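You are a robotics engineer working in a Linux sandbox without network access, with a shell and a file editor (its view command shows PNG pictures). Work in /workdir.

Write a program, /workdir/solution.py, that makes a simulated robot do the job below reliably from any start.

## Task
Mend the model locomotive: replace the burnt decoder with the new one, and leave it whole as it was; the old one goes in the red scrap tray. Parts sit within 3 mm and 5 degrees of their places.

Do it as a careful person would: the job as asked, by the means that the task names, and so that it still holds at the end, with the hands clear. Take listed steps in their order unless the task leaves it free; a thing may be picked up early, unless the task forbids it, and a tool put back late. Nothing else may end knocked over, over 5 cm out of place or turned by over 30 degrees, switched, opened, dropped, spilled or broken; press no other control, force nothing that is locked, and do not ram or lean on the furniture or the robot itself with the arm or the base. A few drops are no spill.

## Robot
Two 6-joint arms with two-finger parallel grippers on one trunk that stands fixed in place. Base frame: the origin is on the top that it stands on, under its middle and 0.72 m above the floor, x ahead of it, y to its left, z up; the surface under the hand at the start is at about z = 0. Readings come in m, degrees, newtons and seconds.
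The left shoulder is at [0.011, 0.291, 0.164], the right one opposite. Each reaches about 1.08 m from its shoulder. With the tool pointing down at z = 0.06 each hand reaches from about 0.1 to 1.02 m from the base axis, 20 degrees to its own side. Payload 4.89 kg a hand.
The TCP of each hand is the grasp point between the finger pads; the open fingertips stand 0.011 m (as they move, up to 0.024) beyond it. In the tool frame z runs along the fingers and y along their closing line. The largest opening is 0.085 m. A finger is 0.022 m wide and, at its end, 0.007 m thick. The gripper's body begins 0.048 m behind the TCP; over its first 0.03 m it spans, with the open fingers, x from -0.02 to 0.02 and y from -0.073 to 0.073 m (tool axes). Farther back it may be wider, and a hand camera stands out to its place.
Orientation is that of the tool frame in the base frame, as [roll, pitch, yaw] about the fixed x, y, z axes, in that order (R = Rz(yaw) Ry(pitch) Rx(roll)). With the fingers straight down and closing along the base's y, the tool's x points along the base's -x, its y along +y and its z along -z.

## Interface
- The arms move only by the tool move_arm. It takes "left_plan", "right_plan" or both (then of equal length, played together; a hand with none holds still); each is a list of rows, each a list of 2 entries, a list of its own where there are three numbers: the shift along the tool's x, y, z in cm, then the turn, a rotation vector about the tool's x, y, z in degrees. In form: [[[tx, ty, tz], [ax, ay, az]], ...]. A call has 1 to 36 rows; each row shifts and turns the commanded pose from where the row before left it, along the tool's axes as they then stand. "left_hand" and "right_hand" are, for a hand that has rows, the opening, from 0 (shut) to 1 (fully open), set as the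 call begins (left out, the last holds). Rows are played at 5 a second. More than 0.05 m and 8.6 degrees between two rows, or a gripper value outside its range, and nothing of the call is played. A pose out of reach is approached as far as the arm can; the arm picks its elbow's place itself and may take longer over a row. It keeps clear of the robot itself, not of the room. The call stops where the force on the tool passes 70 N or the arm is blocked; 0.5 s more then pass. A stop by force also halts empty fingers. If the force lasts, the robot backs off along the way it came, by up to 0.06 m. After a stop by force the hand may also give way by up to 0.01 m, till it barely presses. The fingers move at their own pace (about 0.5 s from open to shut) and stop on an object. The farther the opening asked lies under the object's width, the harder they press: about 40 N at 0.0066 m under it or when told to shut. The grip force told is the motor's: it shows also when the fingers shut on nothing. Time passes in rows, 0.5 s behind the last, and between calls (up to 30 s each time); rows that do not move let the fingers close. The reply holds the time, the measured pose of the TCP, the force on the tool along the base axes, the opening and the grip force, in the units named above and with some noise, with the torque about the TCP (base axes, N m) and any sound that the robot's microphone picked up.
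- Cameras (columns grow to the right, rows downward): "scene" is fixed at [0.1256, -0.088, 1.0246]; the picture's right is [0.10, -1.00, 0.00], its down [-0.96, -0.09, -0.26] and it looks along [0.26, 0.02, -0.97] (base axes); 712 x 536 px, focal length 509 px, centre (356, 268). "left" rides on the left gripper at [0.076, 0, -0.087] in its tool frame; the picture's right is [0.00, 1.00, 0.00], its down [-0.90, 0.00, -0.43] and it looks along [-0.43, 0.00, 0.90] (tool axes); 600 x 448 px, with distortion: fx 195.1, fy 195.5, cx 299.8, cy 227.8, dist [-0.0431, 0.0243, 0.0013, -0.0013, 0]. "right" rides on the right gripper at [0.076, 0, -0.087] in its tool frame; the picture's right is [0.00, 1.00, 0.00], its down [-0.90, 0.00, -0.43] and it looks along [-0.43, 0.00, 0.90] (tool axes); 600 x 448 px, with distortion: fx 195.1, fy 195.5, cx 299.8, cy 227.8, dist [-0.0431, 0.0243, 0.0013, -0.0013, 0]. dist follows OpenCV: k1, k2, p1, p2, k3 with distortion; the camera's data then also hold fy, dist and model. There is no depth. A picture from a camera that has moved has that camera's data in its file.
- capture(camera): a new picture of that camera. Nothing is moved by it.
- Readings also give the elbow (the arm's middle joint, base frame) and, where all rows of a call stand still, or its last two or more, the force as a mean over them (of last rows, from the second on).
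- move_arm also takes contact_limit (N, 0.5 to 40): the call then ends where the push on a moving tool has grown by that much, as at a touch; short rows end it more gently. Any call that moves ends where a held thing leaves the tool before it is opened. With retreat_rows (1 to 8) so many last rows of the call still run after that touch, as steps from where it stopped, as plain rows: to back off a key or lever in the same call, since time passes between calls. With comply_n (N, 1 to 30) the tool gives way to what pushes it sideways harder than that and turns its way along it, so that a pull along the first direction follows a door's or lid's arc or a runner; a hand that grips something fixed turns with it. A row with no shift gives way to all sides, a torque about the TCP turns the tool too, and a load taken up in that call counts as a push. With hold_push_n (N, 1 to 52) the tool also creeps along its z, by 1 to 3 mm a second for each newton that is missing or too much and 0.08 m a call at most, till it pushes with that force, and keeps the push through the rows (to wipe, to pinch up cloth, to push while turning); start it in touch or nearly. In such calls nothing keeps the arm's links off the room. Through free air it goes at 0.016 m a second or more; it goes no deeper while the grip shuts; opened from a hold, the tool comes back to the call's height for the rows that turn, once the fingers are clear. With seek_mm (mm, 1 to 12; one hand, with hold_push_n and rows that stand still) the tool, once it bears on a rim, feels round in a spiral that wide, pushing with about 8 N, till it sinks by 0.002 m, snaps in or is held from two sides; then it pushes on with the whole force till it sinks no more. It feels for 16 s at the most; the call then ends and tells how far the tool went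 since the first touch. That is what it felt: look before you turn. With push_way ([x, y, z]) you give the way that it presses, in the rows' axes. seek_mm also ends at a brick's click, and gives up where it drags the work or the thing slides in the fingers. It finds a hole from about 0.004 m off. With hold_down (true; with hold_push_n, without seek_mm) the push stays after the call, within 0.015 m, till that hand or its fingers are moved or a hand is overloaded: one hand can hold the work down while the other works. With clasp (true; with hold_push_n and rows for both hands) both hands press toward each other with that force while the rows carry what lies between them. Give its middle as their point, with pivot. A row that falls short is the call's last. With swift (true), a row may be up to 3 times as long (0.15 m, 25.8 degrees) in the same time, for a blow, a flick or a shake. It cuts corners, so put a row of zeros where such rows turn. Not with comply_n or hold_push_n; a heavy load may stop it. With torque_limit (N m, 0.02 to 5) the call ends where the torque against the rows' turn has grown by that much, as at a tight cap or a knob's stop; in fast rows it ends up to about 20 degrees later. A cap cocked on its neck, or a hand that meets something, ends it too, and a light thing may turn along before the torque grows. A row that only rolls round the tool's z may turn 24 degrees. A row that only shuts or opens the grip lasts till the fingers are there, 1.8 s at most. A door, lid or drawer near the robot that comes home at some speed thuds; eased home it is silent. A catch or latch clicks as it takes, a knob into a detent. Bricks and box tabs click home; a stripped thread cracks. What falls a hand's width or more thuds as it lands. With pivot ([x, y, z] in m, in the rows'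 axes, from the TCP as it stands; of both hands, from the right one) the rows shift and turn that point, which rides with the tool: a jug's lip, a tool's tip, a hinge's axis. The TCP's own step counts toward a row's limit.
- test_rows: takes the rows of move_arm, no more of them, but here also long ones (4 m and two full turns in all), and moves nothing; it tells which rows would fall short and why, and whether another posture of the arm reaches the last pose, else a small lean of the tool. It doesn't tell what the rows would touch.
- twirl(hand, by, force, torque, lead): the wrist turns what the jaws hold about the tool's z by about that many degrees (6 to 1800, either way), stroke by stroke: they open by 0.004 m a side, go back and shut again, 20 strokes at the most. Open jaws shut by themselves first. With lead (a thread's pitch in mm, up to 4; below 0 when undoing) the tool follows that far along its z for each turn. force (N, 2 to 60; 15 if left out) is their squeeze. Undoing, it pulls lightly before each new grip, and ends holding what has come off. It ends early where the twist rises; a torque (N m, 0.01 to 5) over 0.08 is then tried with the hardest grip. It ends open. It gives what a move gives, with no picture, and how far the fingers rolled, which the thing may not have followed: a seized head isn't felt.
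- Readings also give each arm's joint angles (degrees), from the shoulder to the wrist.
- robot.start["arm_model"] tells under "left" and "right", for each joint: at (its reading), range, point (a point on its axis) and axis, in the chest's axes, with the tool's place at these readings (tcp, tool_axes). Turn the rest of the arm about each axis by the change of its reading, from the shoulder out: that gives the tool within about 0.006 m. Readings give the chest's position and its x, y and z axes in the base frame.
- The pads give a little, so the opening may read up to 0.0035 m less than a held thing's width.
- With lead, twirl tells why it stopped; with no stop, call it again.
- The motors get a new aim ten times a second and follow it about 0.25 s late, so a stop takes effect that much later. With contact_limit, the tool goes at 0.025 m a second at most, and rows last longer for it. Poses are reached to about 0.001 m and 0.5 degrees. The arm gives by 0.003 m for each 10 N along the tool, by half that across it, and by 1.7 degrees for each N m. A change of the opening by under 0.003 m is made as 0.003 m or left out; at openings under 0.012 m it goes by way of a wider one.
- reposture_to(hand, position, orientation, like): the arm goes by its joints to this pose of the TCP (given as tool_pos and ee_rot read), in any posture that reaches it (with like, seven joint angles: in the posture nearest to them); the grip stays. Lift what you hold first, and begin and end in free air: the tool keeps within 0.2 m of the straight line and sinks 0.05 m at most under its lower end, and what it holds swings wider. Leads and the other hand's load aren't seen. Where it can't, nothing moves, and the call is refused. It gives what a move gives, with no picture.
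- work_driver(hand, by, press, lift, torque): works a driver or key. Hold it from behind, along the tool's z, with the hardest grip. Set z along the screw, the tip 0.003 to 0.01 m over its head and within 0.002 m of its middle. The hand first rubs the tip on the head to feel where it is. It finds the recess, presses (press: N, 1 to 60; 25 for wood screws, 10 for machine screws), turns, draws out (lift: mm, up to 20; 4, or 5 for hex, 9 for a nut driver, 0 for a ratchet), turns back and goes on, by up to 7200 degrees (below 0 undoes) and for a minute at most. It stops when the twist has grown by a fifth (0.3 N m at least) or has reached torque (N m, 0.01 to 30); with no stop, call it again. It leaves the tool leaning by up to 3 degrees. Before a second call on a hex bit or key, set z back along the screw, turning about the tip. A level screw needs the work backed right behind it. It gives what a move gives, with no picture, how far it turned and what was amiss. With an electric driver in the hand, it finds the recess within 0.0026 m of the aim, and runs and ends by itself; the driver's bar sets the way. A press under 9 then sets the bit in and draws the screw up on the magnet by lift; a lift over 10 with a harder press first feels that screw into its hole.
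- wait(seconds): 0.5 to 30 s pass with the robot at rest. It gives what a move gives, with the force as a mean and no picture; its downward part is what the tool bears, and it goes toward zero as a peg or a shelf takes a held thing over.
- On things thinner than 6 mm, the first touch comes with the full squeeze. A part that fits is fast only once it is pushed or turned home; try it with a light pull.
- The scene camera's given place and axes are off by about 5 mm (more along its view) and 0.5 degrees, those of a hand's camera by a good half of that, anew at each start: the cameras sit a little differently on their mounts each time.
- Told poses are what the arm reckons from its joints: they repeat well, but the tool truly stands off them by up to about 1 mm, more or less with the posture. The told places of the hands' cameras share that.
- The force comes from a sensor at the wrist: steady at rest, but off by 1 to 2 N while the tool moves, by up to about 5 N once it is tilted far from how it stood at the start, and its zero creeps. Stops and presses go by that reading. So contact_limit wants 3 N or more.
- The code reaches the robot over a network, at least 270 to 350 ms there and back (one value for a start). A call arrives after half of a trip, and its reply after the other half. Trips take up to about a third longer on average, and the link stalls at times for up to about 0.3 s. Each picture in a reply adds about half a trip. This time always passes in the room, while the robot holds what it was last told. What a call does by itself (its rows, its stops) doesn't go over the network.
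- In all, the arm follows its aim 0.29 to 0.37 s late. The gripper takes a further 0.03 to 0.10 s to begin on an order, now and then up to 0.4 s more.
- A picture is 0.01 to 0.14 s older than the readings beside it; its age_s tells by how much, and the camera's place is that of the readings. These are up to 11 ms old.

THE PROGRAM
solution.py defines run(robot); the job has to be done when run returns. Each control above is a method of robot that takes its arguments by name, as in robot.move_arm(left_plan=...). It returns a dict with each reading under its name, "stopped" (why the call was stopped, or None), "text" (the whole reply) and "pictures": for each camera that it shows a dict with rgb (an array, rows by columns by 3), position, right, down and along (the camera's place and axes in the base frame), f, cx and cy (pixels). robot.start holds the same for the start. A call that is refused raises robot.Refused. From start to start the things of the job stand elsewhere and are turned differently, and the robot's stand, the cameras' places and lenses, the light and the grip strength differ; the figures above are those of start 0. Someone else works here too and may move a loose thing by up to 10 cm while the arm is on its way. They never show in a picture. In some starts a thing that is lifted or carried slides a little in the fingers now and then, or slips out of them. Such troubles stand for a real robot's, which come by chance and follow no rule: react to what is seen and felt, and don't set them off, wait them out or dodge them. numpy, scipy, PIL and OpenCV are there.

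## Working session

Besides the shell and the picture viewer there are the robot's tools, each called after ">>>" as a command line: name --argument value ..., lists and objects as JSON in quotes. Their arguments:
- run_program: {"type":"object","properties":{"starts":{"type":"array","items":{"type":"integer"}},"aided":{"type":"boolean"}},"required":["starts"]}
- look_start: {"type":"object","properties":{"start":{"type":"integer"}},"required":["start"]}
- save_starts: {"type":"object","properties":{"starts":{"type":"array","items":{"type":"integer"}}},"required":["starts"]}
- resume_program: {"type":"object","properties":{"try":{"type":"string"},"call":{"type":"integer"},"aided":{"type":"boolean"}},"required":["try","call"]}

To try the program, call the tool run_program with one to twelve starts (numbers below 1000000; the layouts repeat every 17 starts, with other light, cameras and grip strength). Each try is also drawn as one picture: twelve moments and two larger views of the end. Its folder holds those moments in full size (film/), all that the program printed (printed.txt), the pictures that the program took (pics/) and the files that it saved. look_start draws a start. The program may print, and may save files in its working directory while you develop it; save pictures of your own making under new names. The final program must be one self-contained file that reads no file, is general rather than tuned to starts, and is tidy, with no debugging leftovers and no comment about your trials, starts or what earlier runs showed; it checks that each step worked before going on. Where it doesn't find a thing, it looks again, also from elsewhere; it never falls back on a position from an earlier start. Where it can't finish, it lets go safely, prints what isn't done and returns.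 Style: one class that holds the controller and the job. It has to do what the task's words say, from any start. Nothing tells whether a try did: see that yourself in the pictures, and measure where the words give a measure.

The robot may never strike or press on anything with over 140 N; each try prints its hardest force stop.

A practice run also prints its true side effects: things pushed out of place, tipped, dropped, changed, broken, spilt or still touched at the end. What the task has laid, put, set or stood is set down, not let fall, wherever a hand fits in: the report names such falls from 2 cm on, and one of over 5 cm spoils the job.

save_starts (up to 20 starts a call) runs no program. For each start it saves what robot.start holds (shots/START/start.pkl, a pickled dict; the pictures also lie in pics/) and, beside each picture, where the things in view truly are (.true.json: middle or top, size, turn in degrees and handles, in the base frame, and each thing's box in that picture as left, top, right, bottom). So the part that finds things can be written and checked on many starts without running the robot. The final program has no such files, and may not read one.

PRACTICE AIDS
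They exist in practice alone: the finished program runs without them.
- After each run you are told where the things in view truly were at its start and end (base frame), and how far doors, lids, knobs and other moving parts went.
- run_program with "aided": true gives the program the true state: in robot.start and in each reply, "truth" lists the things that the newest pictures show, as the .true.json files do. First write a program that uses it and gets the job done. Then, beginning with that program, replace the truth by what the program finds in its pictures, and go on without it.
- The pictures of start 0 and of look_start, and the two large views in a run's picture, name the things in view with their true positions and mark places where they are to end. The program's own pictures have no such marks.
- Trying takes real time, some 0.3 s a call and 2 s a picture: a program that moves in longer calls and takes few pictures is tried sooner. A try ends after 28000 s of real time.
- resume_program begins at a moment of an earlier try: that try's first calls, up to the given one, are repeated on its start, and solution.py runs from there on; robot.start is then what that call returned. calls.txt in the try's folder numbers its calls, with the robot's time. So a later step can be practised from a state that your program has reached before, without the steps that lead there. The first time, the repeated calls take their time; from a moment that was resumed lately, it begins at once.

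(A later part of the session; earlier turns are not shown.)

View /tmp/m0.png

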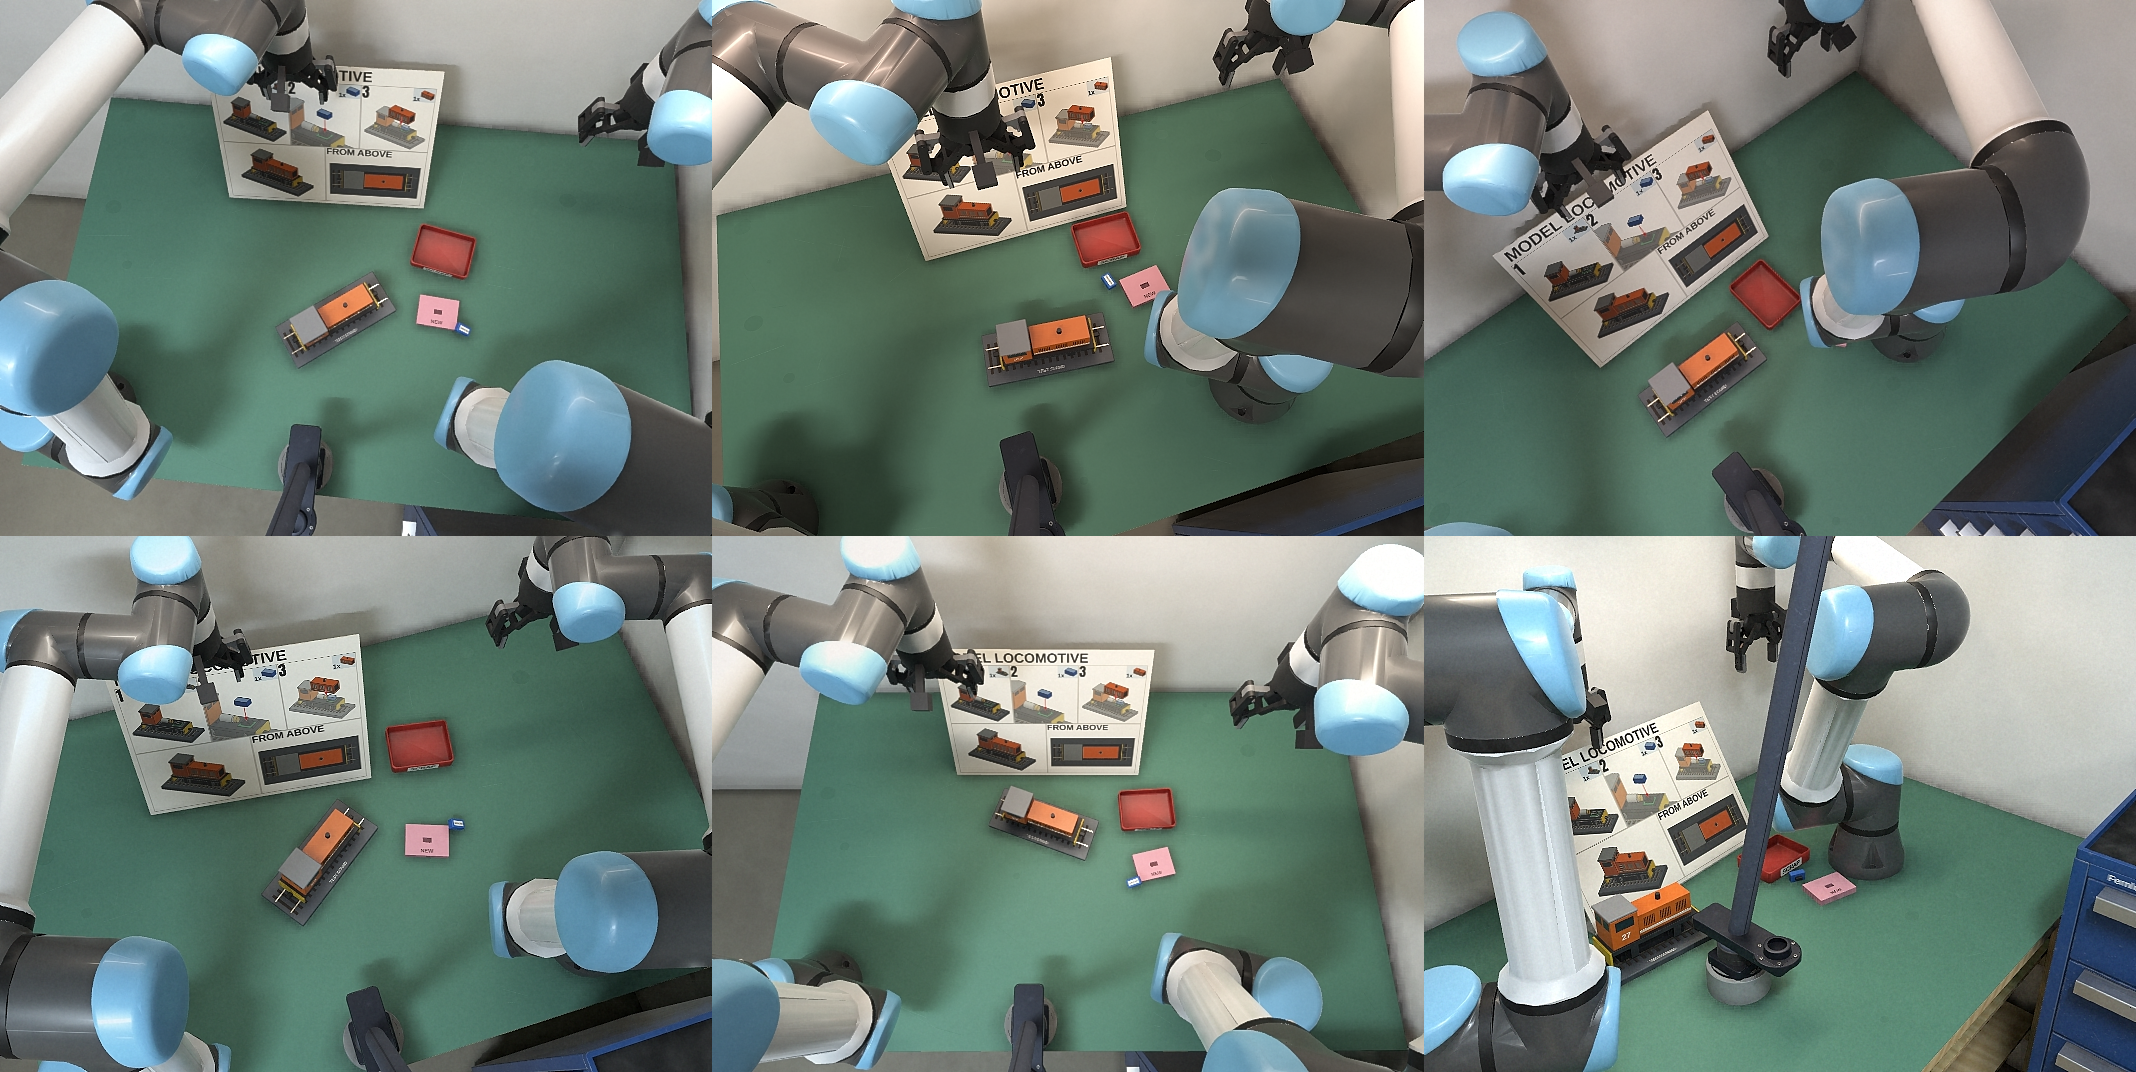

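View /tmp/m1.png

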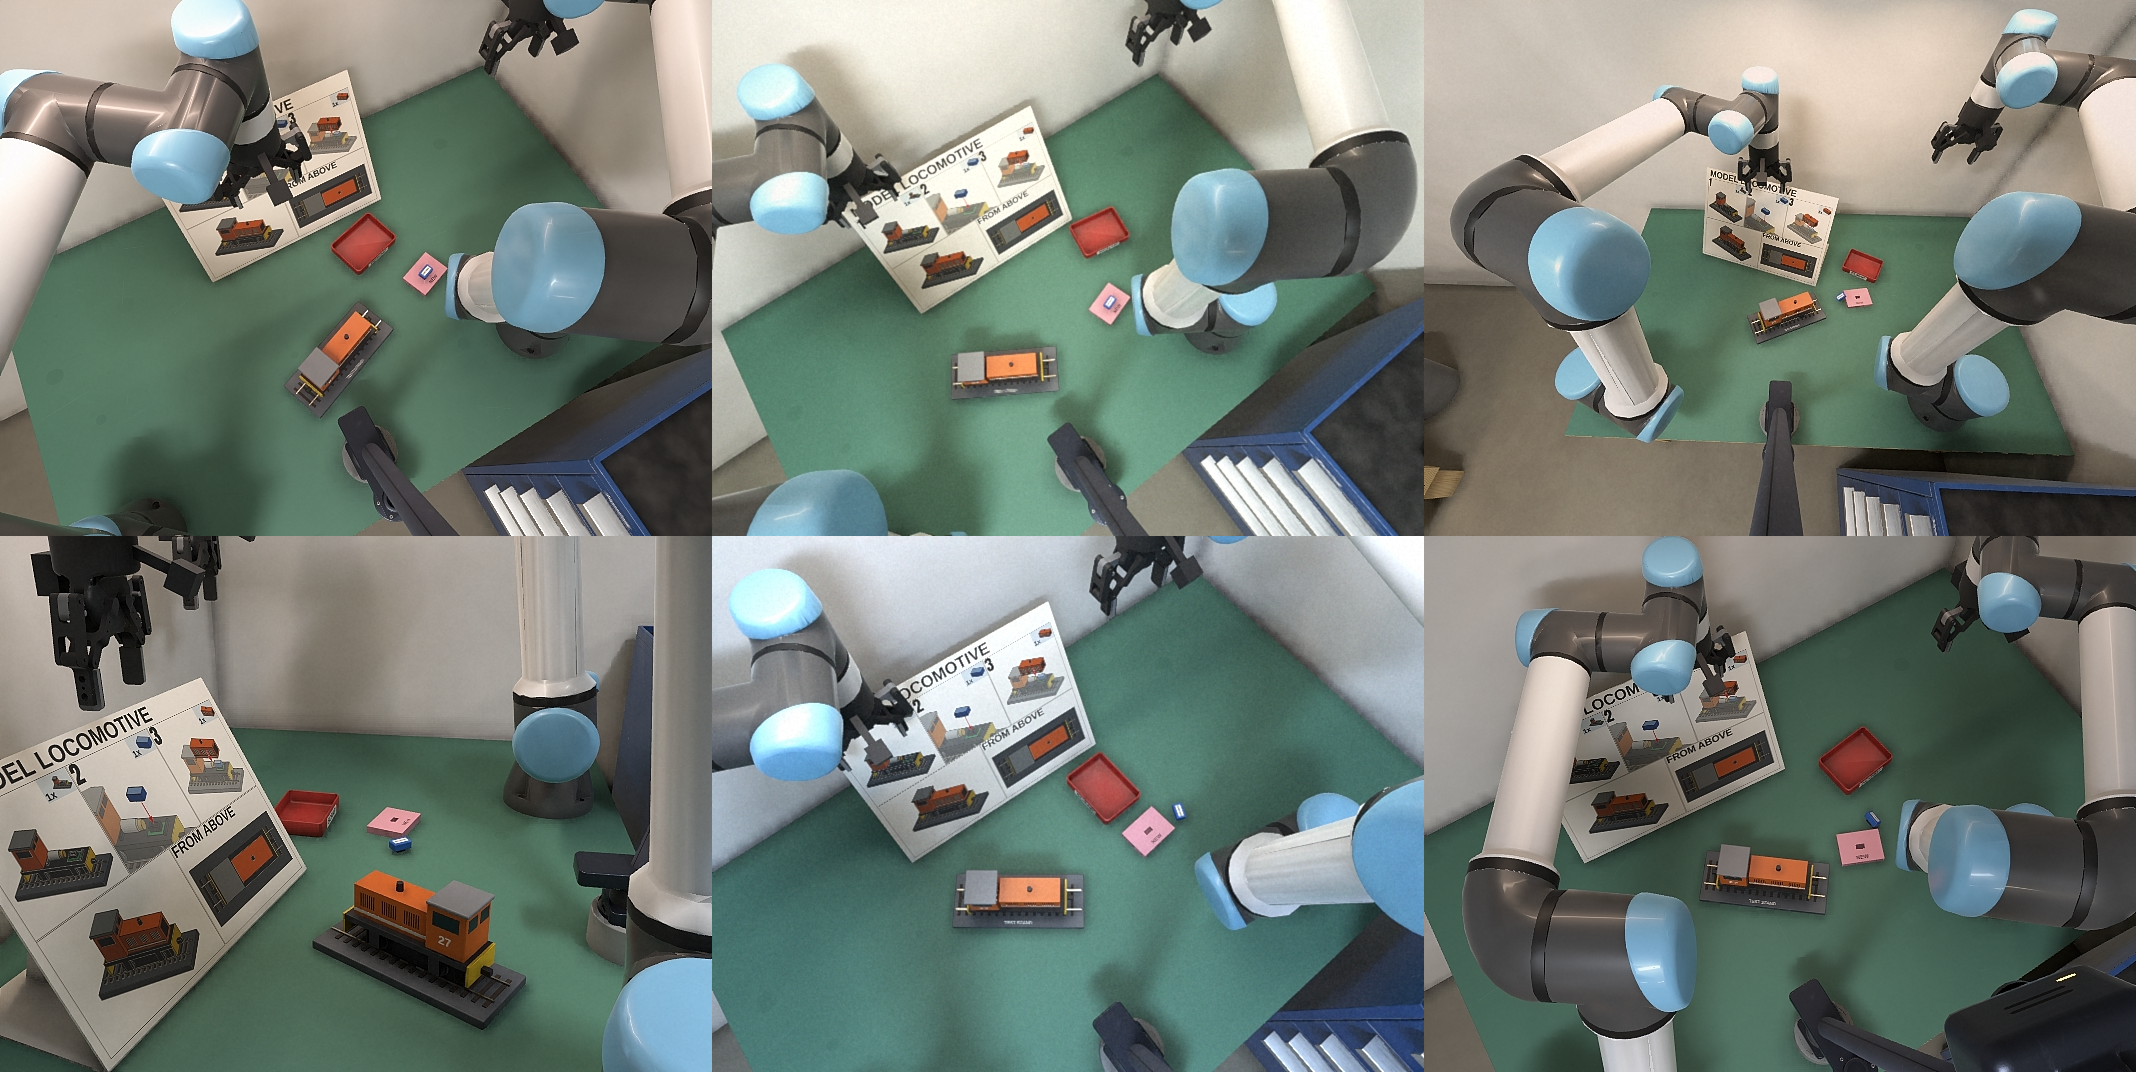

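View /tmp/m2.png

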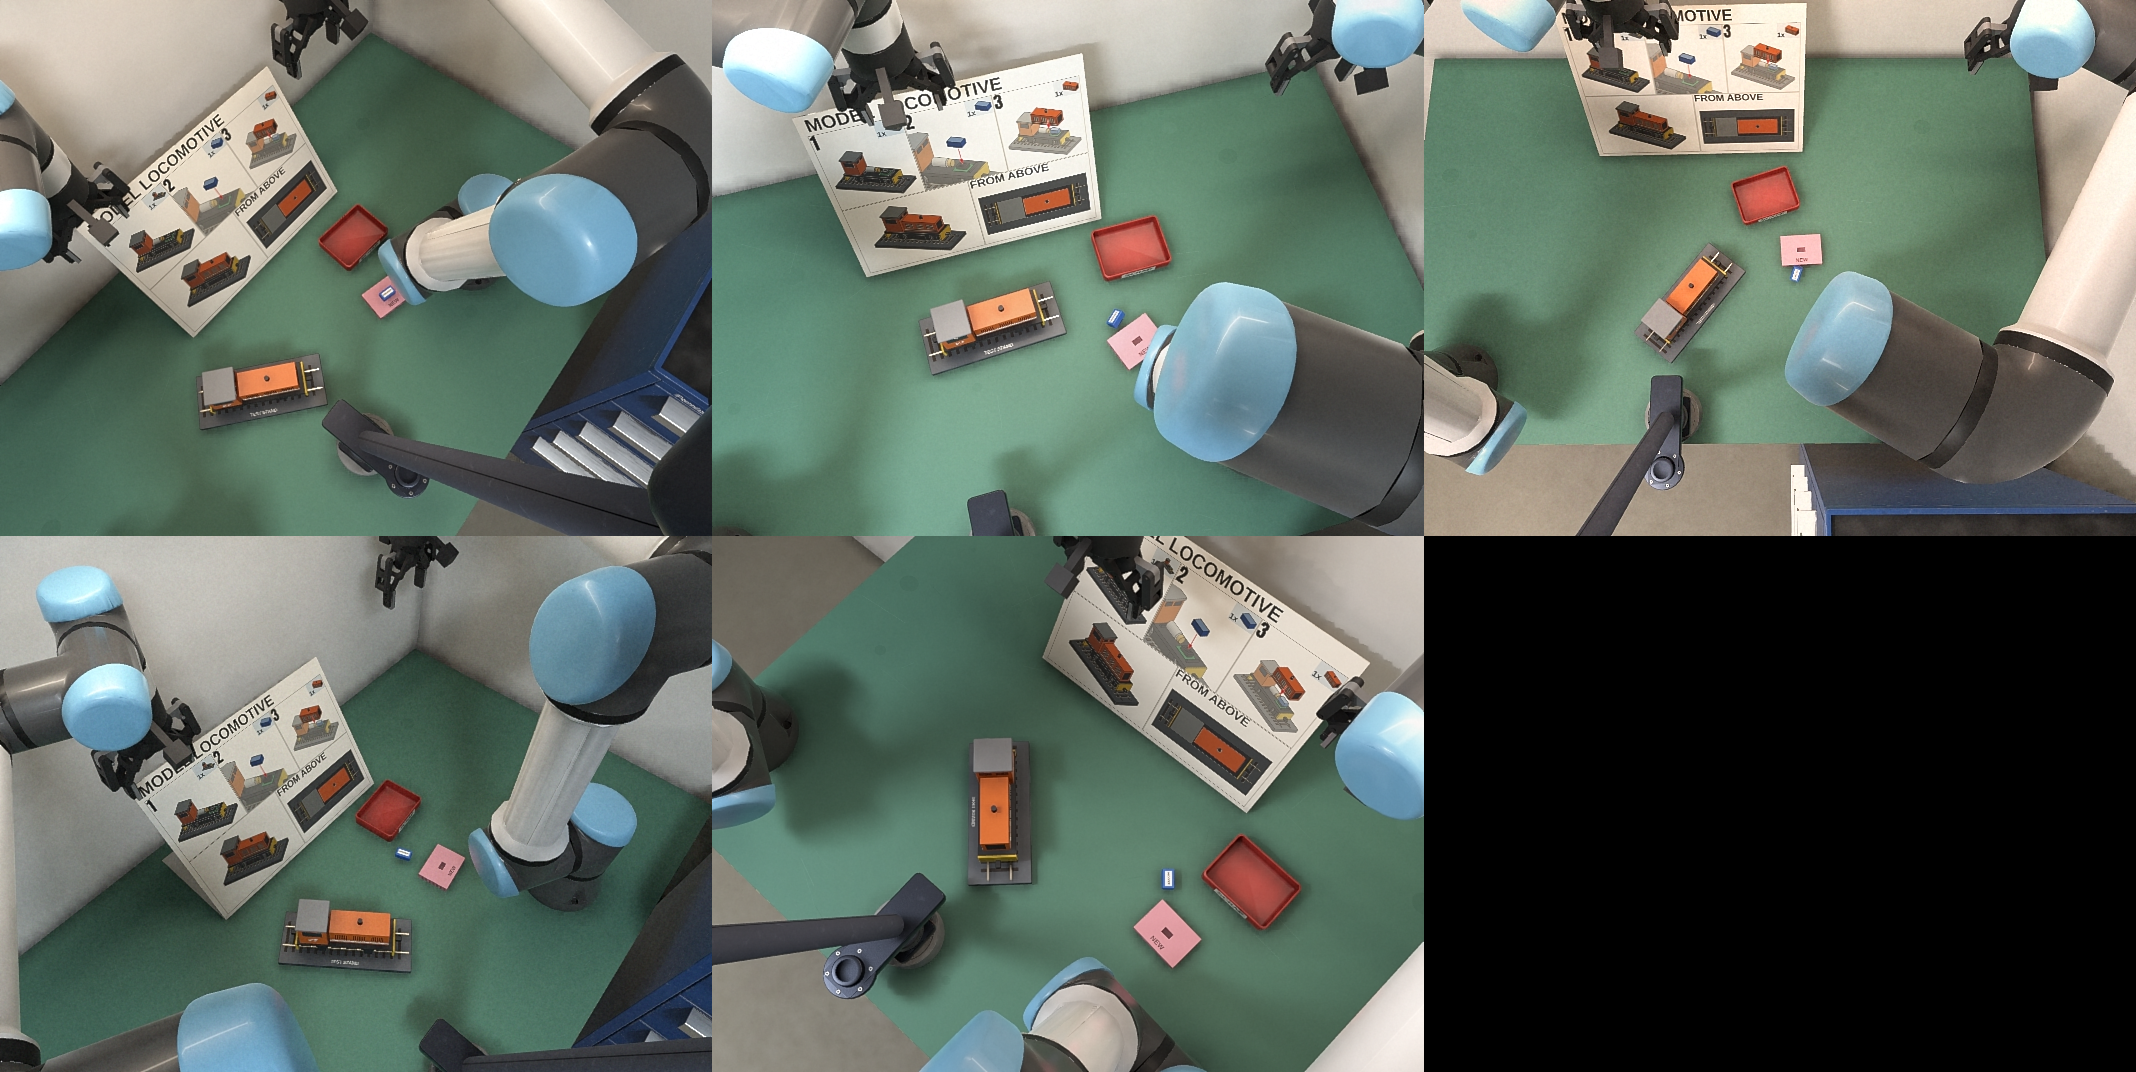

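```bash
cd /workdir; python3 -c "
import json,pickle
for i in range(17):
    T={}
    for c in ['scene','left','right']:
        for t in json.load(open(f'shots/{i}/pics/000_{c}.true.json'))['things']: T[t['name']]=t
    d=pickle.load(open(f'shots/{i}/start.pkl','rb'))
    print(i, 'L',d['left_tool_pos'],d['left_ee_rot'],'R',d['right_tool_pos'],d['right_ee_rot'],'chest',d['chest position'], d['arm_model']['left']['point'][0],d['arm_model']['right']['point'][0], d['pictures']['left']['f'],d['pictures']['right']['f'],d['pictures']['left']['rgb'].shape)
    for n in ['locomotive chassis','engine hood','new decoder','decoder holder','red scrap tray','locomotive leaflet']:
        if n in T: t=T[n]; print('    ',n,t['centre'],t['size'],t['yaw'],t['tilt'],t['foot_top_z'])
    print('    others',[n for n in T if n not in ['locomotive chassis','engine hood','new decoder','decoder holder','red scrap tray','locomotive leaflet','loco scrap']])
"
python3 -c "
from PIL import Image
a=Image.open('shots/13/pics/000_scene.png').crop((70,40,400,290)).resize((1320,1000),Image.LANCZOS); a.save('/tmp/a.png')
a=Image.open('shots/9/pics/000_scene.png').crop((0,130,540,536)).resize((1620,1218),Image.LANCZOS); a.save('/tmp/b.png')
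"
```

```text
0 L [0.6162, 0.0679, 0.2701] [180.0, 0.1, -180.0] R [0.56, -0.4534, 0.2997] [-180.0, -0.1, -179.8] chest [0.0002, -0.0, 0.1641] [0.06, 0.42, 0.0] [0.06, -0.42, 0.0] 195.1 195.1 (448, 600, 3)
     locomotive chassis [0.28, -0.026, 0.056] [0.23, 0.096, 0.111] -54.0 0 [0.0, 0.111]
     engine hood [0.294, -0.045, 0.077] [0.098, 0.04, 0.049] -54.0 0 [0.052, 0.101]
     new decoder [0.282, -0.28, 0.011] [0.03, 0.018, 0.018] 72.0 23 [-0.004, 0.025]
     decoder holder [0.312, -0.23, 0.006] [0.08, 0.06, 0.012] -94.0 0 [0.0, 0.012]
     red scrap tray [0.44, -0.233, 0.013] [0.12, 0.09, 0.026] -101.0 0 [0.0, 0.026]
     locomotive leaflet [0.625, 0.025, 0.133] [0.42, 0.193, 0.265] -88.0 0 [0.0, 0.265]
    others []
1 L [0.3835, -0.0575, 0.3541] [179.9, -0.1, -180.0] R [0.4768, -0.5138, 0.307] [-179.9, 0.1, -179.9] chest [0.0, 0.0, 0.1639] [0.06, 0.42, 0.0] [0.06, -0.42, 0.0] 195.1 195.1 (448, 600, 3)
     locomotive chassis [0.22, -0.087, 0.056] [0.23, 0.096, 0.111] -95.0 0 [0.0, 0.111]
     engine hood [0.218, -0.111, 0.077] [0.098, 0.04, 0.049] -95.0 0 [0.052, 0.101]
     new decoder [0.313, -0.236, 0.009] [0.03, 0.018, 0.018] -165.0 0 [0.0, 0.018]
     decoder holder [0.285, -0.299, 0.006] [0.08, 0.06, 0.012] -83.0 0 [0.0, 0.012]
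     red scrap tray [0.4, -0.258, 0.013] [0.12, 0.09, 0.026] -91.0 0 [0.0, 0.026]
     locomotive leaflet [0.559, -0.114, 0.133] [0.42, 0.193, 0.265] -90.0 0 [0.0, 0.265]
    others []
2 L [0.4671, -0.0851, 0.3305] [-180.0, 0.0, -179.9] R [0.4792, -0.5126, 0.3094] [-179.9, 0.1, 180.0] chest [0.0002, 0.0002, 0.1641] [0.06, 0.42, 0.0] [0.06, -0.42, 0.0] 195.1 195.1 (448, 600, 3)
     locomotive chassis [0.227, -0.057, 0.056] [0.23, 0.096, 0.111] -91.0 0 [0.0, 0.111]
     engine hood [0.226, -0.081, 0.077] [0.098, 0.04, 0.049] -91.0 0 [0.052, 0.101]
     red scrap tray [0.279, -0.248, 0.013] [0.12, 0.09, 0.026] 4.0 0 [0.0, 0.026]
     locomotive leaflet [0.468, -0.124, 0.133] [0.42, 0.193, 0.265] -88.0 0 [0.0, 0.265]
    others []
3 L [0.5522, 0.102, 0.3312] [179.9, -0.1, -180.0] R [0.4931, -0.3943, 0.3324] [-179.9, 0.0, -179.9] chest [0.0001, -0.0001, 0.164] [0.06, 0.42, 0.0] [0.06, -0.42, 0.0] 195.1 195.1 (448, 600, 3)
     locomotive chassis [0.326, -0.002, 0.056] [0.23, 0.096, 0.111] -53.0 0 [0.0, 0.111]
     engine hood [0.341, -0.021, 0.077] [0.098, 0.04, 0.049] -53.0 0 [0.052, 0.101]
     new decoder [0.32, -0.261, 0.011] [0.03, 0.018, 0.018] 80.0 34 [-0.005, 0.027]
     decoder holder [0.307, -0.201, 0.006] [0.08, 0.06, 0.012] -109.0 0 [0.0, 0.012]
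     red scrap tray [0.491, -0.247, 0.013] [0.12, 0.09, 0.026] -99.0 0 [0.0, 0.026]
     locomotive leaflet [0.576, 0.059, 0.133] [0.42, 0.193, 0.265] -96.0 0 [0.0, 0.265]
    others []
4 L [0.5444, 0.136, 0.3312] [180.0, 0.0, -179.9] R [0.4684, -0.3822, 0.3666] [-179.8, 0.1, -179.9] chest [-0.0001, 0.0001, 0.1637] [0.06, 0.42, 0.0] [0.06, -0.42, 0.0] 195.1 195.1 (448, 600, 3)
     locomotive chassis [0.404, -0.017, 0.056] [0.23, 0.096, 0.111] -110.0 0 [0.0, 0.111]
     engine hood [0.396, -0.04, 0.077] [0.098, 0.04, 0.049] -110.0 0 [0.052, 0.101]
     new decoder [0.273, -0.214, 0.011] [0.03, 0.018, 0.018] 107.0 23 [-0.003, 0.025]
     decoder holder [0.311, -0.257, 0.006] [0.08, 0.06, 0.012] -77.0 0 [0.0, 0.012]
     red scrap tray [0.434, -0.247, 0.013] [0.12, 0.09, 0.026] -87.0 0 [0.0, 0.026]
     locomotive leaflet [0.618, -0.025, 0.133] [0.42, 0.193, 0.265] -90.0 0 [0.0, 0.265]
    others []
5 L [0.3884, -0.0097, 0.2783] [180.0, 0.0, -180.0] R [0.3574, -0.4328, 0.3391] [180.0, 0.0, 180.0] chest [0.0, -0.0, 0.1638] [0.06, 0.42, 0.0] [0.06, -0.42, 0.0] 195.1 195.1 (448, 600, 3)
     locomotive chassis [0.169, 0.039, 0.056] [0.23, 0.096, 0.111] -98.0 0 [0.0, 0.111]
     engine hood [0.165, 0.015, 0.077] [0.098, 0.04, 0.049] -98.0 0 [0.052, 0.101]
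     new decoder [0.114, -0.274, 0.009] [0.03, 0.018, 0.018] 64.0 90 [0.0, 0.018]
     red scrap tray [0.186, -0.288, 0.013] [0.12, 0.09, 0.026] -91.0 0 [0.0, 0.026]
     locomotive leaflet [0.364, -0.127, 0.133] [0.42, 0.193, 0.265] -87.0 0 [0.0, 0.265]
    others []
6 L [0.387, -0.0338, 0.365] [180.0, 0.1, -179.9] R [0.4297, -0.5169, 0.3463] [-179.9, 0.1, -179.9] chest [-0.0001, 0.0001, 0.164] [0.06, 0.42, 0.0] [0.06, -0.42, 0.0] 195.1 195.1 (448, 600, 3)
     locomotive chassis [0.188, -0.037, 0.056] [0.23, 0.096, 0.111] -69.0 0 [0.0, 0.111]
     engine hood [0.197, -0.059, 0.077] [0.098, 0.04, 0.049] -69.0 0 [0.052, 0.101]
     new decoder [0.259, -0.283, 0.015] [0.03, 0.018, 0.018] -69.0 0 [0.006, 0.024]
     decoder holder [0.259, -0.283, 0.006] [0.08, 0.06, 0.012] -69.0 0 [0.0, 0.012]
     red scrap tray [0.384, -0.2, 0.013] [0.12, 0.09, 0.026] -74.0 0 [0.0, 0.026]
     locomotive leaflet [0.561, -0.082, 0.133] [0.42, 0.193, 0.265] -89.0 0 [0.0, 0.265]
    others []
7 L [0.5584, 0.0569, 0.3048] [-180.0, 0.0, -179.9] R [0.5085, -0.5481, 0.3566] [-180.0, 0.1, -180.0] chest [-0.0002, 0.0002, 0.1641] [0.06, 0.42, 0.0] [0.06, -0.42, 0.0] 195.1 195.1 (448, 600, 3)
     locomotive chassis [0.24, 0.024, 0.056] [0.23, 0.096, 0.111] -121.0 0 [0.0, 0.111]
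     engine hood [0.228, 0.004, 0.077] [0.098, 0.04, 0.049] -121.0 0 [0.052, 0.101]
     new decoder [0.23, -0.254, 0.015] [0.03, 0.018, 0.018] -72.0 0 [0.006, 0.024]
     red scrap tray [0.385, -0.342, 0.013] [0.12, 0.09, 0.026] -99.0 0 [0.0, 0.026]
     locomotive leaflet [0.555, -0.104, 0.133] [0.42, 0.193, 0.265] -91.0 0 [0.0, 0.265]
    others []
8 L [0.5577, 0.0603, 0.2828] [-180.0, 0.0, -180.0] R [0.5911, -0.4383, 0.3716] [180.0, 0.0, -180.0] chest [0.0, 0.0001, 0.164] [0.06, 0.42, 0.0] [0.06, -0.42, 0.0] 195.1 195.1 (448, 600, 3)
     locomotive chassis [0.285, -0.013, 0.056] [0.23, 0.096, 0.111] -67.0 0 [0.0, 0.111]
     engine hood [0.295, -0.035, 0.077] [0.098, 0.04, 0.049] -67.0 0 [0.052, 0.101]
     new decoder [0.361, -0.189, 0.011] [0.03, 0.018, 0.018] 115.0 34 [-0.005, 0.027]
     red scrap tray [0.485, -0.272, 0.013] [0.12, 0.09, 0.026] -116.0 0 [0.0, 0.026]
     locomotive leaflet [0.554, 0.066, 0.133] [0.42, 0.193, 0.265] -107.0 0 [0.0, 0.265]
    others []
9 L [0.5452, 0.1299, 0.3295] [-180.0, -0.1, 180.0] R [0.6263, -0.352, 0.3392] [180.0, 0.0, -180.0] chest [0.0, 0.0001, 0.1639] [0.06, 0.42, 0.0] [0.06, -0.42, 0.0] 195.1 195.1 (448, 600, 3)
     locomotive chassis [0.251, 0.08, 0.056] [0.23, 0.096, 0.111] -30.0 0 [0.0, 0.111]
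     engine hood [0.272, 0.068, 0.077] [0.098, 0.04, 0.049] -30.0 0 [0.052, 0.101]
     new decoder [0.294, -0.197, 0.009] [0.03, 0.018, 0.018] -144.0 0 [0.0, 0.018]
     red scrap tray [0.457, -0.283, 0.013] [0.12, 0.09, 0.026] -94.0 0 [0.0, 0.026]
     locomotive leaflet [0.563, 0.064, 0.133] [0.42, 0.193, 0.265] -104.0 0 [0.0, 0.265]
    others []
10 L [0.5586, 0.0473, 0.2706] [-180.0, -0.1, 180.0] R [0.4856, -0.3705, 0.36] [-180.0, 0.0, -180.0] chest [-0.0, -0.0001, 0.164] [0.06, 0.42, 0.0] [0.06, -0.42, 0.0] 195.1 195.1 (448, 600, 3)
     locomotive chassis [0.306, -0.003, 0.056] [0.23, 0.096, 0.111] -128.0 0 [0.0, 0.111]
     engine hood [0.292, -0.022, 0.077] [0.098, 0.04, 0.049] -128.0 0 [0.052, 0.101]
     new decoder [0.257, -0.339, 0.009] [0.03, 0.018, 0.018] -24.0 0 [0.0, 0.018]
     decoder holder [0.264, -0.269, 0.006] [0.08, 0.06, 0.012] -85.0 0 [0.0, 0.012]
     red scrap tray [0.382, -0.256, 0.013] [0.12, 0.09, 0.026] -178.0 0 [0.0, 0.026]
     locomotive leaflet [0.572, -0.102, 0.133] [0.42, 0.193, 0.265] -92.0 0 [0.0, 0.265]
    others []
11 L [0.5536, -0.0927, 0.2781] [180.0, 0.0, 180.0] R [0.3869, -0.5181, 0.2986] [-179.9, 0.1, 179.9] chest [-0.0001, 0.0, 0.1639] [0.06, 0.42, 0.0] [0.06, -0.42, 0.0] 195.1 195.1 (448, 600, 3)
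     locomotive chassis [0.278, -0.056, 0.056] [0.23, 0.096, 0.111] -128.0 0 [0.0, 0.111]
     engine hood [0.263, -0.075, 0.077] [0.098, 0.04, 0.049] -128.0 0 [0.052, 0.101]
     new decoder [0.276, -0.291, 0.008] [0.03, 0.018, 0.018] -176.0 43 [-0.004, 0.021]
     decoder holder [0.242, -0.242, 0.006] [0.08, 0.06, 0.012] -113.0 0 [0.0, 0.012]
     red scrap tray [0.394, -0.334, 0.013] [0.12, 0.09, 0.026] -82.0 0 [0.0, 0.026]
     locomotive leaflet [0.566, -0.008, 0.133] [0.42, 0.193, 0.265] -94.0 0 [0.0, 0.265]
    others []
12 L [0.4736, 0.0306, 0.2972] [-180.0, 0.0, -180.0] R [0.4083, -0.3846, 0.3533] [179.9, 0.1, -179.9] chest [-0.0, 0.0001, 0.1638] [0.06, 0.42, 0.0] [0.06, -0.42, 0.0] 195.1 195.1 (448, 600, 3)
     locomotive chassis [0.207, 0.043, 0.056] [0.23, 0.096, 0.111] -131.0 0 [0.0, 0.111]
     engine hood [0.191, 0.025, 0.077] [0.098, 0.04, 0.049] -131.0 0 [0.052, 0.101]
     new decoder [0.139, -0.246, 0.015] [0.03, 0.018, 0.018] -104.0 0 [0.006, 0.024]
     red scrap tray [0.267, -0.303, 0.013] [0.12, 0.09, 0.026] -95.0 0 [0.0, 0.026]
     locomotive leaflet [0.467, -0.163, 0.133] [0.42, 0.193, 0.265] -92.0 0 [0.0, 0.265]
    others []
13 L [0.5602, -0.0244, 0.3134] [-180.0, 0.0, 180.0] R [0.4689, -0.5594, 0.3107] [-179.9, 0.1, -179.9] chest [0.0001, -0.0001, 0.164] [0.06, 0.42, 0.0] [0.06, -0.42, 0.0] 195.1 195.1 (448, 600, 3)
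     locomotive chassis [0.327, -0.055, 0.056] [0.23, 0.096, 0.111] -87.0 0 [0.0, 0.111]
     engine hood [0.328, -0.079, 0.077] [0.098, 0.04, 0.049] -87.0 0 [0.052, 0.101]
     new decoder [0.285, -0.259, 0.008] [0.03, 0.018, 0.018] -47.0 43 [-0.004, 0.021]
     red scrap tray [0.4, -0.317, 0.013] [0.12, 0.09, 0.026] -89.0 0 [0.0, 0.026]
     locomotive leaflet [0.566, -0.075, 0.133] [0.42, 0.193, 0.265] -90.0 0 [0.0, 0.265]
    others []
14 L [0.5607, 0.0209, 0.3257] [180.0, 0.0, -179.9] R [0.5194, -0.5271, 0.3439] [180.0, 0.1, -179.9] chest [0.0001, -0.0001, 0.164] [0.06, 0.42, 0.0] [0.06, -0.42, 0.0] 195.1 195.1 (448, 600, 3)
     locomotive chassis [0.214, -0.022, 0.056] [0.23, 0.096, 0.111] -38.0 0 [0.0, 0.111]
     engine hood [0.233, -0.037, 0.077] [0.098, 0.04, 0.049] -38.0 0 [0.052, 0.101]
     new decoder [0.271, -0.231, 0.011] [0.03, 0.018, 0.018] 161.0 34 [-0.005, 0.027]
     red scrap tray [0.429, -0.17, 0.013] [0.12, 0.09, 0.026] -72.0 0 [0.0, 0.026]
     locomotive leaflet [0.62, -0.034, 0.133] [0.42, 0.193, 0.265] -89.0 0 [0.0, 0.265]
    others []
15 L [0.5603, 0.0277, 0.3201] [180.0, 0.0, -180.0] R [0.5609, -0.5334, 0.3412] [180.0, 0.0, 180.0] chest [-0.0, 0.0, 0.1639] [0.06, 0.42, 0.0] [0.06, -0.42, 0.0] 195.1 195.1 (448, 600, 3)
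     locomotive chassis [0.279, -0.048, 0.056] [0.23, 0.096, 0.111] -142.0 0 [0.0, 0.111]
     engine hood [0.26, -0.063, 0.077] [0.098, 0.04, 0.049] -142.0 0 [0.052, 0.101]
     new decoder [0.312, -0.253, 0.009] [0.03, 0.018, 0.018] -160.0 0 [0.0, 0.018]
     red scrap tray [0.402, -0.314, 0.013] [0.12, 0.09, 0.026] -84.0 0 [0.0, 0.026]
     locomotive leaflet [0.569, -0.143, 0.133] [0.42, 0.193, 0.265] -90.0 0 [0.0, 0.265]
    others []
16 L [0.4731, 0.0424, 0.2978] [180.0, 0.0, 180.0] R [0.4575, -0.3249, 0.3523] [-180.0, 0.0, 180.0] chest [0.0, -0.0, 0.1641] [0.06, 0.42, 0.0] [0.06, -0.42, 0.0] 195.1 195.1 (448, 600, 3)
     locomotive chassis [0.225, 0.028, 0.056] [0.23, 0.096, 0.111] -137.0 0 [0.0, 0.111]
     engine hood [0.207, 0.011, 0.077] [0.098, 0.04, 0.049] -137.0 0 [0.052, 0.101]
     new decoder [0.31, -0.236, 0.009] [0.03, 0.018, 0.018] -141.0 0 [0.0, 0.018]
     decoder holder [0.247, -0.285, 0.006] [0.08, 0.06, 0.012] -96.0 0 [0.0, 0.012]
     red scrap tray [0.387, -0.332, 0.013] [0.12, 0.09, 0.026] -94.0 0 [0.0, 0.026]
     locomotive leaflet [0.568, -0.053, 0.133] [0.42, 0.193, 0.265] -90.0 0 [0.0, 0.265]
    others []
```

View /tmp/b.png

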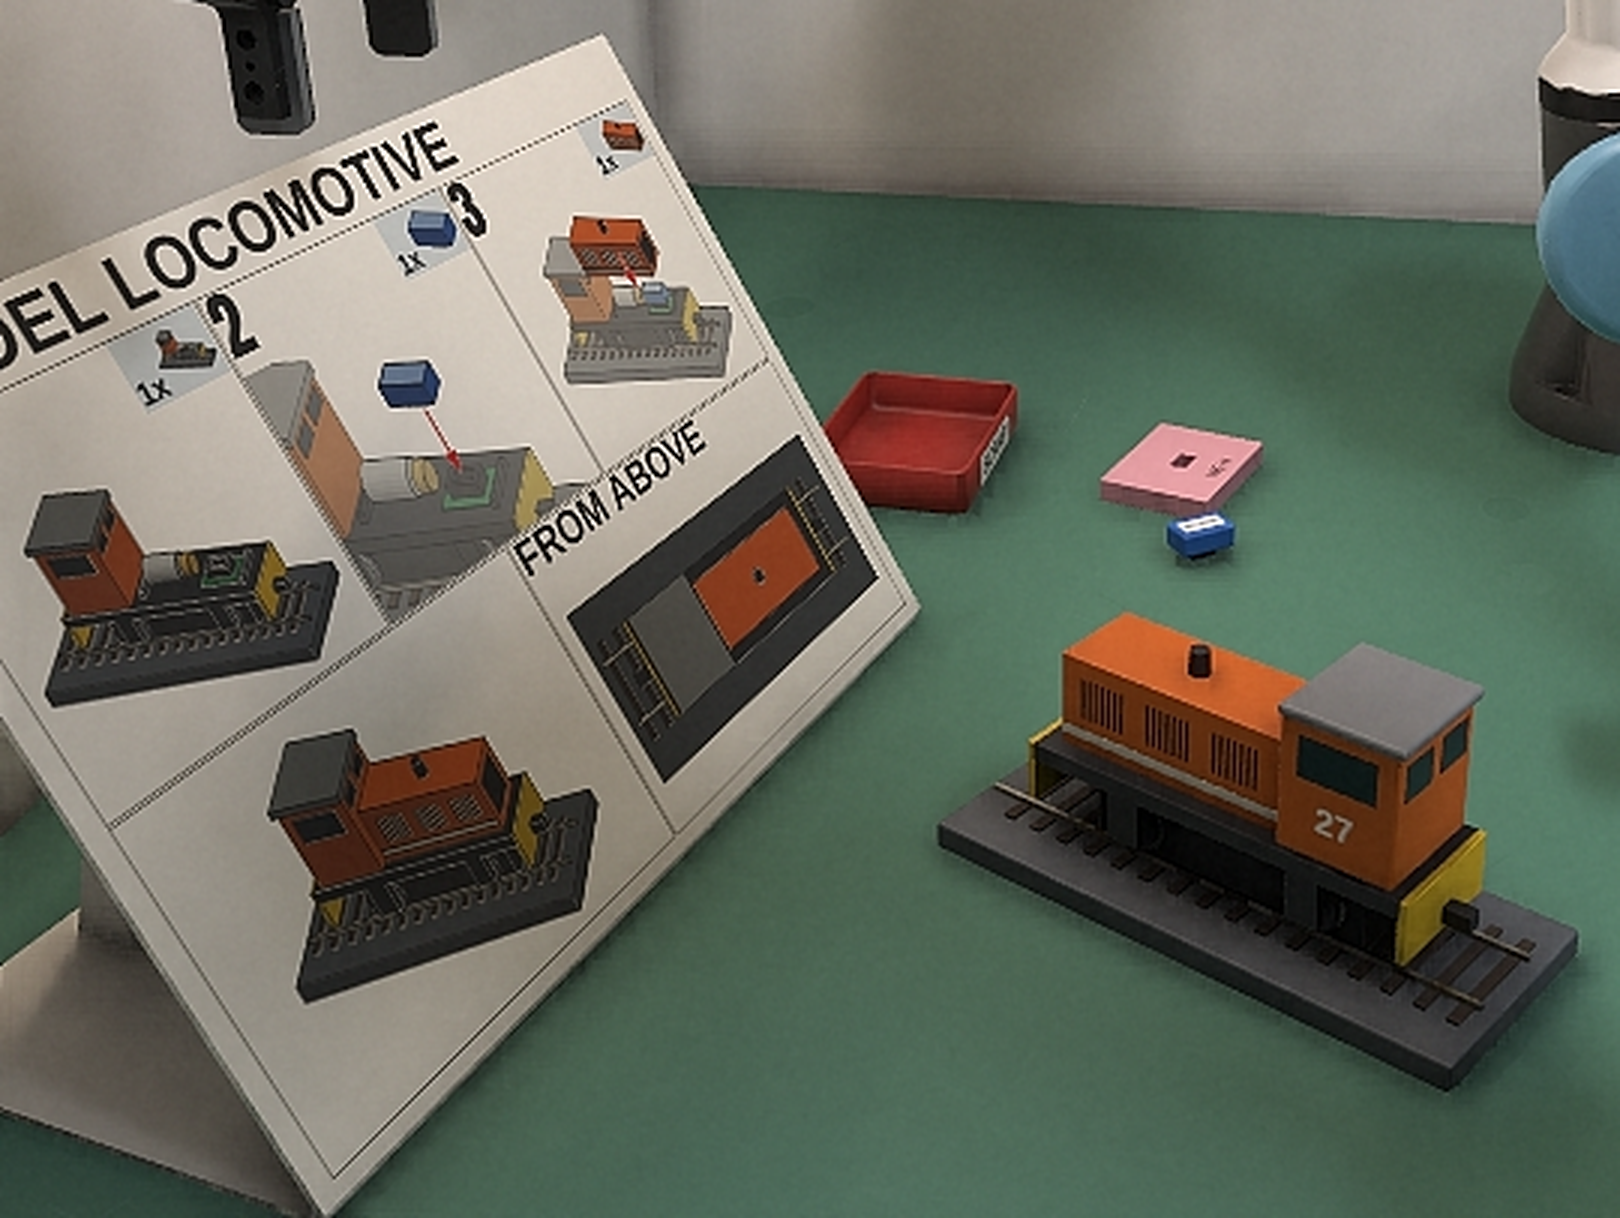

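```bash
mkdir -p /workdir/dev && cd /workdir && cat > dev/base.py <<'EOF'
import pickle, time
import numpy as np
import cv2
from scipy.spatial.transform import Rotation as Rot

def rz(a): return Rot.from_euler('z', a, degrees=True).as_matrix()
def ry(a): return Rot.from_euler('y', a, degrees=True).as_matrix()
def rx(a): return Rot.from_euler('x', a, degrees=True).as_matrix()
DOWN = np.diag([-1., 1., -1.])
def down(yaw): return rz(yaw) @ DOWN

class B:
    def __init__(s, robot):
        s.r = robot; s.last = robot.start; s.log = []; s.truth = {}
        s.note(robot.start)
    def note(s, rep):
        if 'left_tool_pos' in rep: s.last = rep
        t = rep.get('truth')
        if t:
            for x in (t['things'] if isinstance(t, dict) else t): s.truth[x['name']] = x
        return rep
    def pose(s, h):
        return np.array(s.last[h + '_tool_pos']), Rot.from_euler('xyz', s.last[h + '_ee_rot'], degrees=True).as_matrix()
    def rows(s, p0, R0, p1, R1, step=0.04, turn=8.0):
        rv = Rot.from_matrix(R0.T @ R1).as_rotvec()
        n = max(1, int(np.ceil(max(np.linalg.norm(p1 - p0) / step, np.degrees(np.linalg.norm(rv)) / turn))))
        out = []; R = R0
        for i in range(n):
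            out.append([(R.T @ (p1 - p0) / n * 100).tolist(), (np.degrees(rv) / n).tolist()])
            R = R @ Rot.from_rotvec(rv / n).as_matrix()
        return out
    def go(s, h, p, R=None, grip=None, step=0.04, turn=8.0, still=0, tag='', **kw):
        p0, R0 = s.pose(h)
        if R is None: R = R0
        rows = s.rows(p0, R0, np.array(p, float), R, step, turn) + [[[0, 0, 0], [0, 0, 0]]] * still
        while rows:
            a = {h + '_plan': rows[:36]}; rows = rows[36:]
            if grip is not None: a[h + '_hand'] = grip
            rep = s.note(s.r.move_arm(**a, **kw))
            if rep['stopped']: break
        s.show(h, tag, np.array(p, float))
        return rep
    def show(s, h, tag='', p=None):
        r = s.last
        extra = [l for l in r['text'].split('\n') if not l.startswith(('left_', 'right_', 'chest', 'time_s', 'truth'))]
        print(f"{r['time_s']:.1f} {tag} {h} pos {r[h+'_tool_pos']} err {None if p is None else np.round((np.array(r[h+'_tool_pos'])-p)*1000,1)} rot {r[h+'_ee_rot']} F {r[h+'_ft_force']} M {r[h+'_moment']} w {r[h+'_gripper_width']} gf {r[h+'_finger_force']} J {r[h+'_joint angles']} stop {r['stopped']} pics {list(r.get('pictures',{}))} {extra}")
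    def grip(s, h, g, n=4, tag='grip'):
        rep = s.note(s.r.move_arm(**{h + '_plan': [[[0, 0, 0], [0, 0, 0]]] * n, h + '_hand': g})); s.show(h, tag); return rep
    def snap(s, cam, tag):
        rep = s.note(s.r.capture(camera=cam))
        s.log.append(dict(tag=tag, cam=cam, pic=rep['pictures'][cam], read={k: v for k, v in s.last.items() if k not in ('pictures', 'arm_model')}, truth=dict(s.truth)))
        return rep['pictures'][cam]
    def save(s):
        pickle.dump(s.log, open('log.pkl', 'wb'))
EOF
cat > dev/e1.py <<'EOF'
def run(robot):
    b = B(robot)
    print(robot.start.get('truth'))
    T = b.truth
    h = 'left'
    c = np.array(T['engine hood']['centre']); yaw = T['engine hood']['yaw']
    try:
        p,R = b.pose(h)
        b.go(h, [p[0],p[1],0.33])
        b.go(h, [c[0], c[1], 0.30], down(0)); b.snap(h, 'hi')
        r = robot.capture(camera='left'); print(r.keys(), r['text'])
        b.go(h, [c[0], c[1], 0.20], down(yaw)); b.snap(h, 'a')
        b.go(h, [c[0], c[1], 0.13], down(yaw)); b.snap(h, 'b')
        b.go(h, [c[0], c[1], 0.08], down(yaw), grip=0.7); b.snap(h, 'c')
        b.grip(h, 0.0); b.snap(h, 'gripped')
        for i in range(8):
            p,R = b.pose(h)
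            rep = b.note(robot.move_arm(left_plan=[[[0,0,-0.15],[0,0,0]]]+[[[0,0,0],[0,0,0]]]*2)); b.show(h,'pull')
        b.snap(h,'pulled'); b.snap('scene','pulled')
        print(b.truth)
        b.go(h, [c[0], c[1], 0.16], down(yaw), step=0.01); b.snap(h, 'up')
        b.snap('scene','up')
        print(b.truth)
    finally:
        b.save()
EOF
cat dev/base.py dev/e1.py > solution.py
```

```text
(no output)
```

>>> run_program --starts '[0]' --aided true

```text
start 0: the program ran to its end; ended at 32 s after 25 calls; force stops 0; side effects: loco hood is still touched; picture: runs/002_start0/film.png
truly, at the start (base frame, m): locomotive chassis middle [0.28, -0.026, 0.056], turned -54.0 degrees; new decoder middle [0.282, -0.28, 0.011], turned 72.0 degrees; engine hood middle [0.294, -0.045, 0.077], turned -54.0 degrees; loco scrap top [0.44, -0.233, 0.004], turned -101.0 degrees; locomotive leaflet middle [0.625, 0.025, 0.133], turned -88.0 degrees; red scrap tray middle [0.44, -0.233, 0.013], turned -101.0 degrees; decoder holder middle [0.312, -0.23, 0.006], turned -94.0 degrees
truly, at the end (base frame, m): locomotive chassis middle [0.279, -0.026, 0.056], turned -54.0 degrees; new decoder middle [0.282, -0.28, 0.011], turned 72.0 degrees; engine hood middle [0.294, -0.045, 0.155], turned -54.0 degrees; burnt decoder middle [0.307, -0.064, 0.064], turned -54.0 degrees; loco scrap top [0.44, -0.233, 0.004], turned -101.0 degrees; decoder holder middle [0.312, -0.23, 0.006], turned -94.0 degrees; red scrap tray middle [0.44, -0.233, 0.013], turned -101.0 degrees; locomotive leaflet middle [0.625, 0.025, 0.133], turned -88.0 degrees
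urn about the tool's z of: [170.0, -180.0]"]
{'locomotive chassis': {'name': 'locomotive chassis', 'centre': [0.279, -0.026, 0.056], 'size': [0.23, 0.096, 0.111], 'yaw': -54.0, 'tilt': 0, 'foot_top_z': [0.0, 0.111]}, 'new decoder': {'name': 'new decoder', 'centre': [0.282, -0.28, 0.011], 'size': [0.03, 0.018, 0.018], 'yaw': 72.0, 'tilt': 23, 'foot_top_z': [-0.004, 0.025]}, 'engine hood': {'name': 'engine hood', 'centre': [0.294, -0.045, 0.088], 'size': [0.098, 0.04, 0.049], 'yaw': -54.0, 'tilt': 0, 'foot_top_z': [0.064, 0.113]}, 'loco scrap': {'name': 'loco scrap', 'top': [0.44, -0.233, 0.004], 'size': [0.114, 0.084], 'yaw': -101.0}, 'locomotive leaflet': {'name': 'locomotive leaflet', 'centre': [0.625, 0.025, 0.133], 'size': [0.42, 0.193, 0.265], 'yaw': -88.0, 'tilt': 0, 'foot_top_z': [0.0, 0.265]}, 'red scrap tray': {'name': 'red scrap tray', 'centre': [0.44, -0.233, 0.013], 'size': [0.12, 0.09, 0.026], 'yaw': -101.0, 'tilt': 0, 'foot_top_z': [0.0, 0.026]}, 'decoder holder': {'name': 'decoder holder', 'centre': [0.312, -0.23, 0.006], 'size': [0.08, 0.06, 0.012], 'yaw': -94.0, 'tilt': 0, 'foot_top_z': [0.0, 0.012]}}
30.5  left pos [0.2941, -0.0451, 0.1601] err [ 0.1 -0.1  0.1] rot [179.9, 0.1, 126.2] F [0.2, 0.5, -0.9] M [-0.08, 0.03, -0.02] w 0.0399 gf 39.6 J [48.4, 7.6, 0.0, 110.3, 118.0, 90.1, -5.4] stop None pics [] ["left joints allow a turn about the tool's z of: [170.0, -180.0]"]
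{'locomotive chassis': {'name': 'locomotive chassis', 'centre': [0.279, -0.026, 0.056], 'size': [0.23, 0.096, 0.111], 'yaw': -54.0, 'tilt': 0, 'foot_top_z': [0.0, 0.111]}, 'new decoder': {'name': 'new decoder', 'centre': [0.282, -0.28, 0.011], 'size': [0.03, 0.018, 0.018], 'yaw': 72.0, 'tilt': 23, 'foot_top_z': [-0.004, 0.025]}, 'engine hood': {'name': 'engine hood', 'centre': [0.294, -0.045, 0.155], 'size': [0.098, 0.04, 0.049], 'yaw': -54.0, 'tilt': 0, 'foot_top_z': [0.13, 0.179]}, 'loco scrap': {'name': 'loco scrap', 'top': [0.44, -0.233, 0.004], 'size': [0.114, 0.084], 'yaw': -101.0}, 'locomotive leaflet': {'name': 'locomotive leaflet', 'centre': [0.625, 0.025, 0.133], 'size': [0.42, 0.193, 0.265], 'yaw': -88.0, 'tilt': 0, 'foot_top_z': [0.0, 0.265]}, 'red scrap tray': {'name': 'red scrap tray', 'centre': [0.44, -0.233, 0.013], 'size': [0.12, 0.09, 0.026], 'yaw': -101.0, 'tilt': 0, 'foot_top_z': [0.0, 0.026]}, 'decoder holder': {'name': 'decoder holder', 'centre': [0.312, -0.23, 0.006], 'size': [0.08, 0.06, 0.012], 'yaw': -94.0, 'tilt': 0, 'foot_top_z': [0.0, 0.012]}}
```

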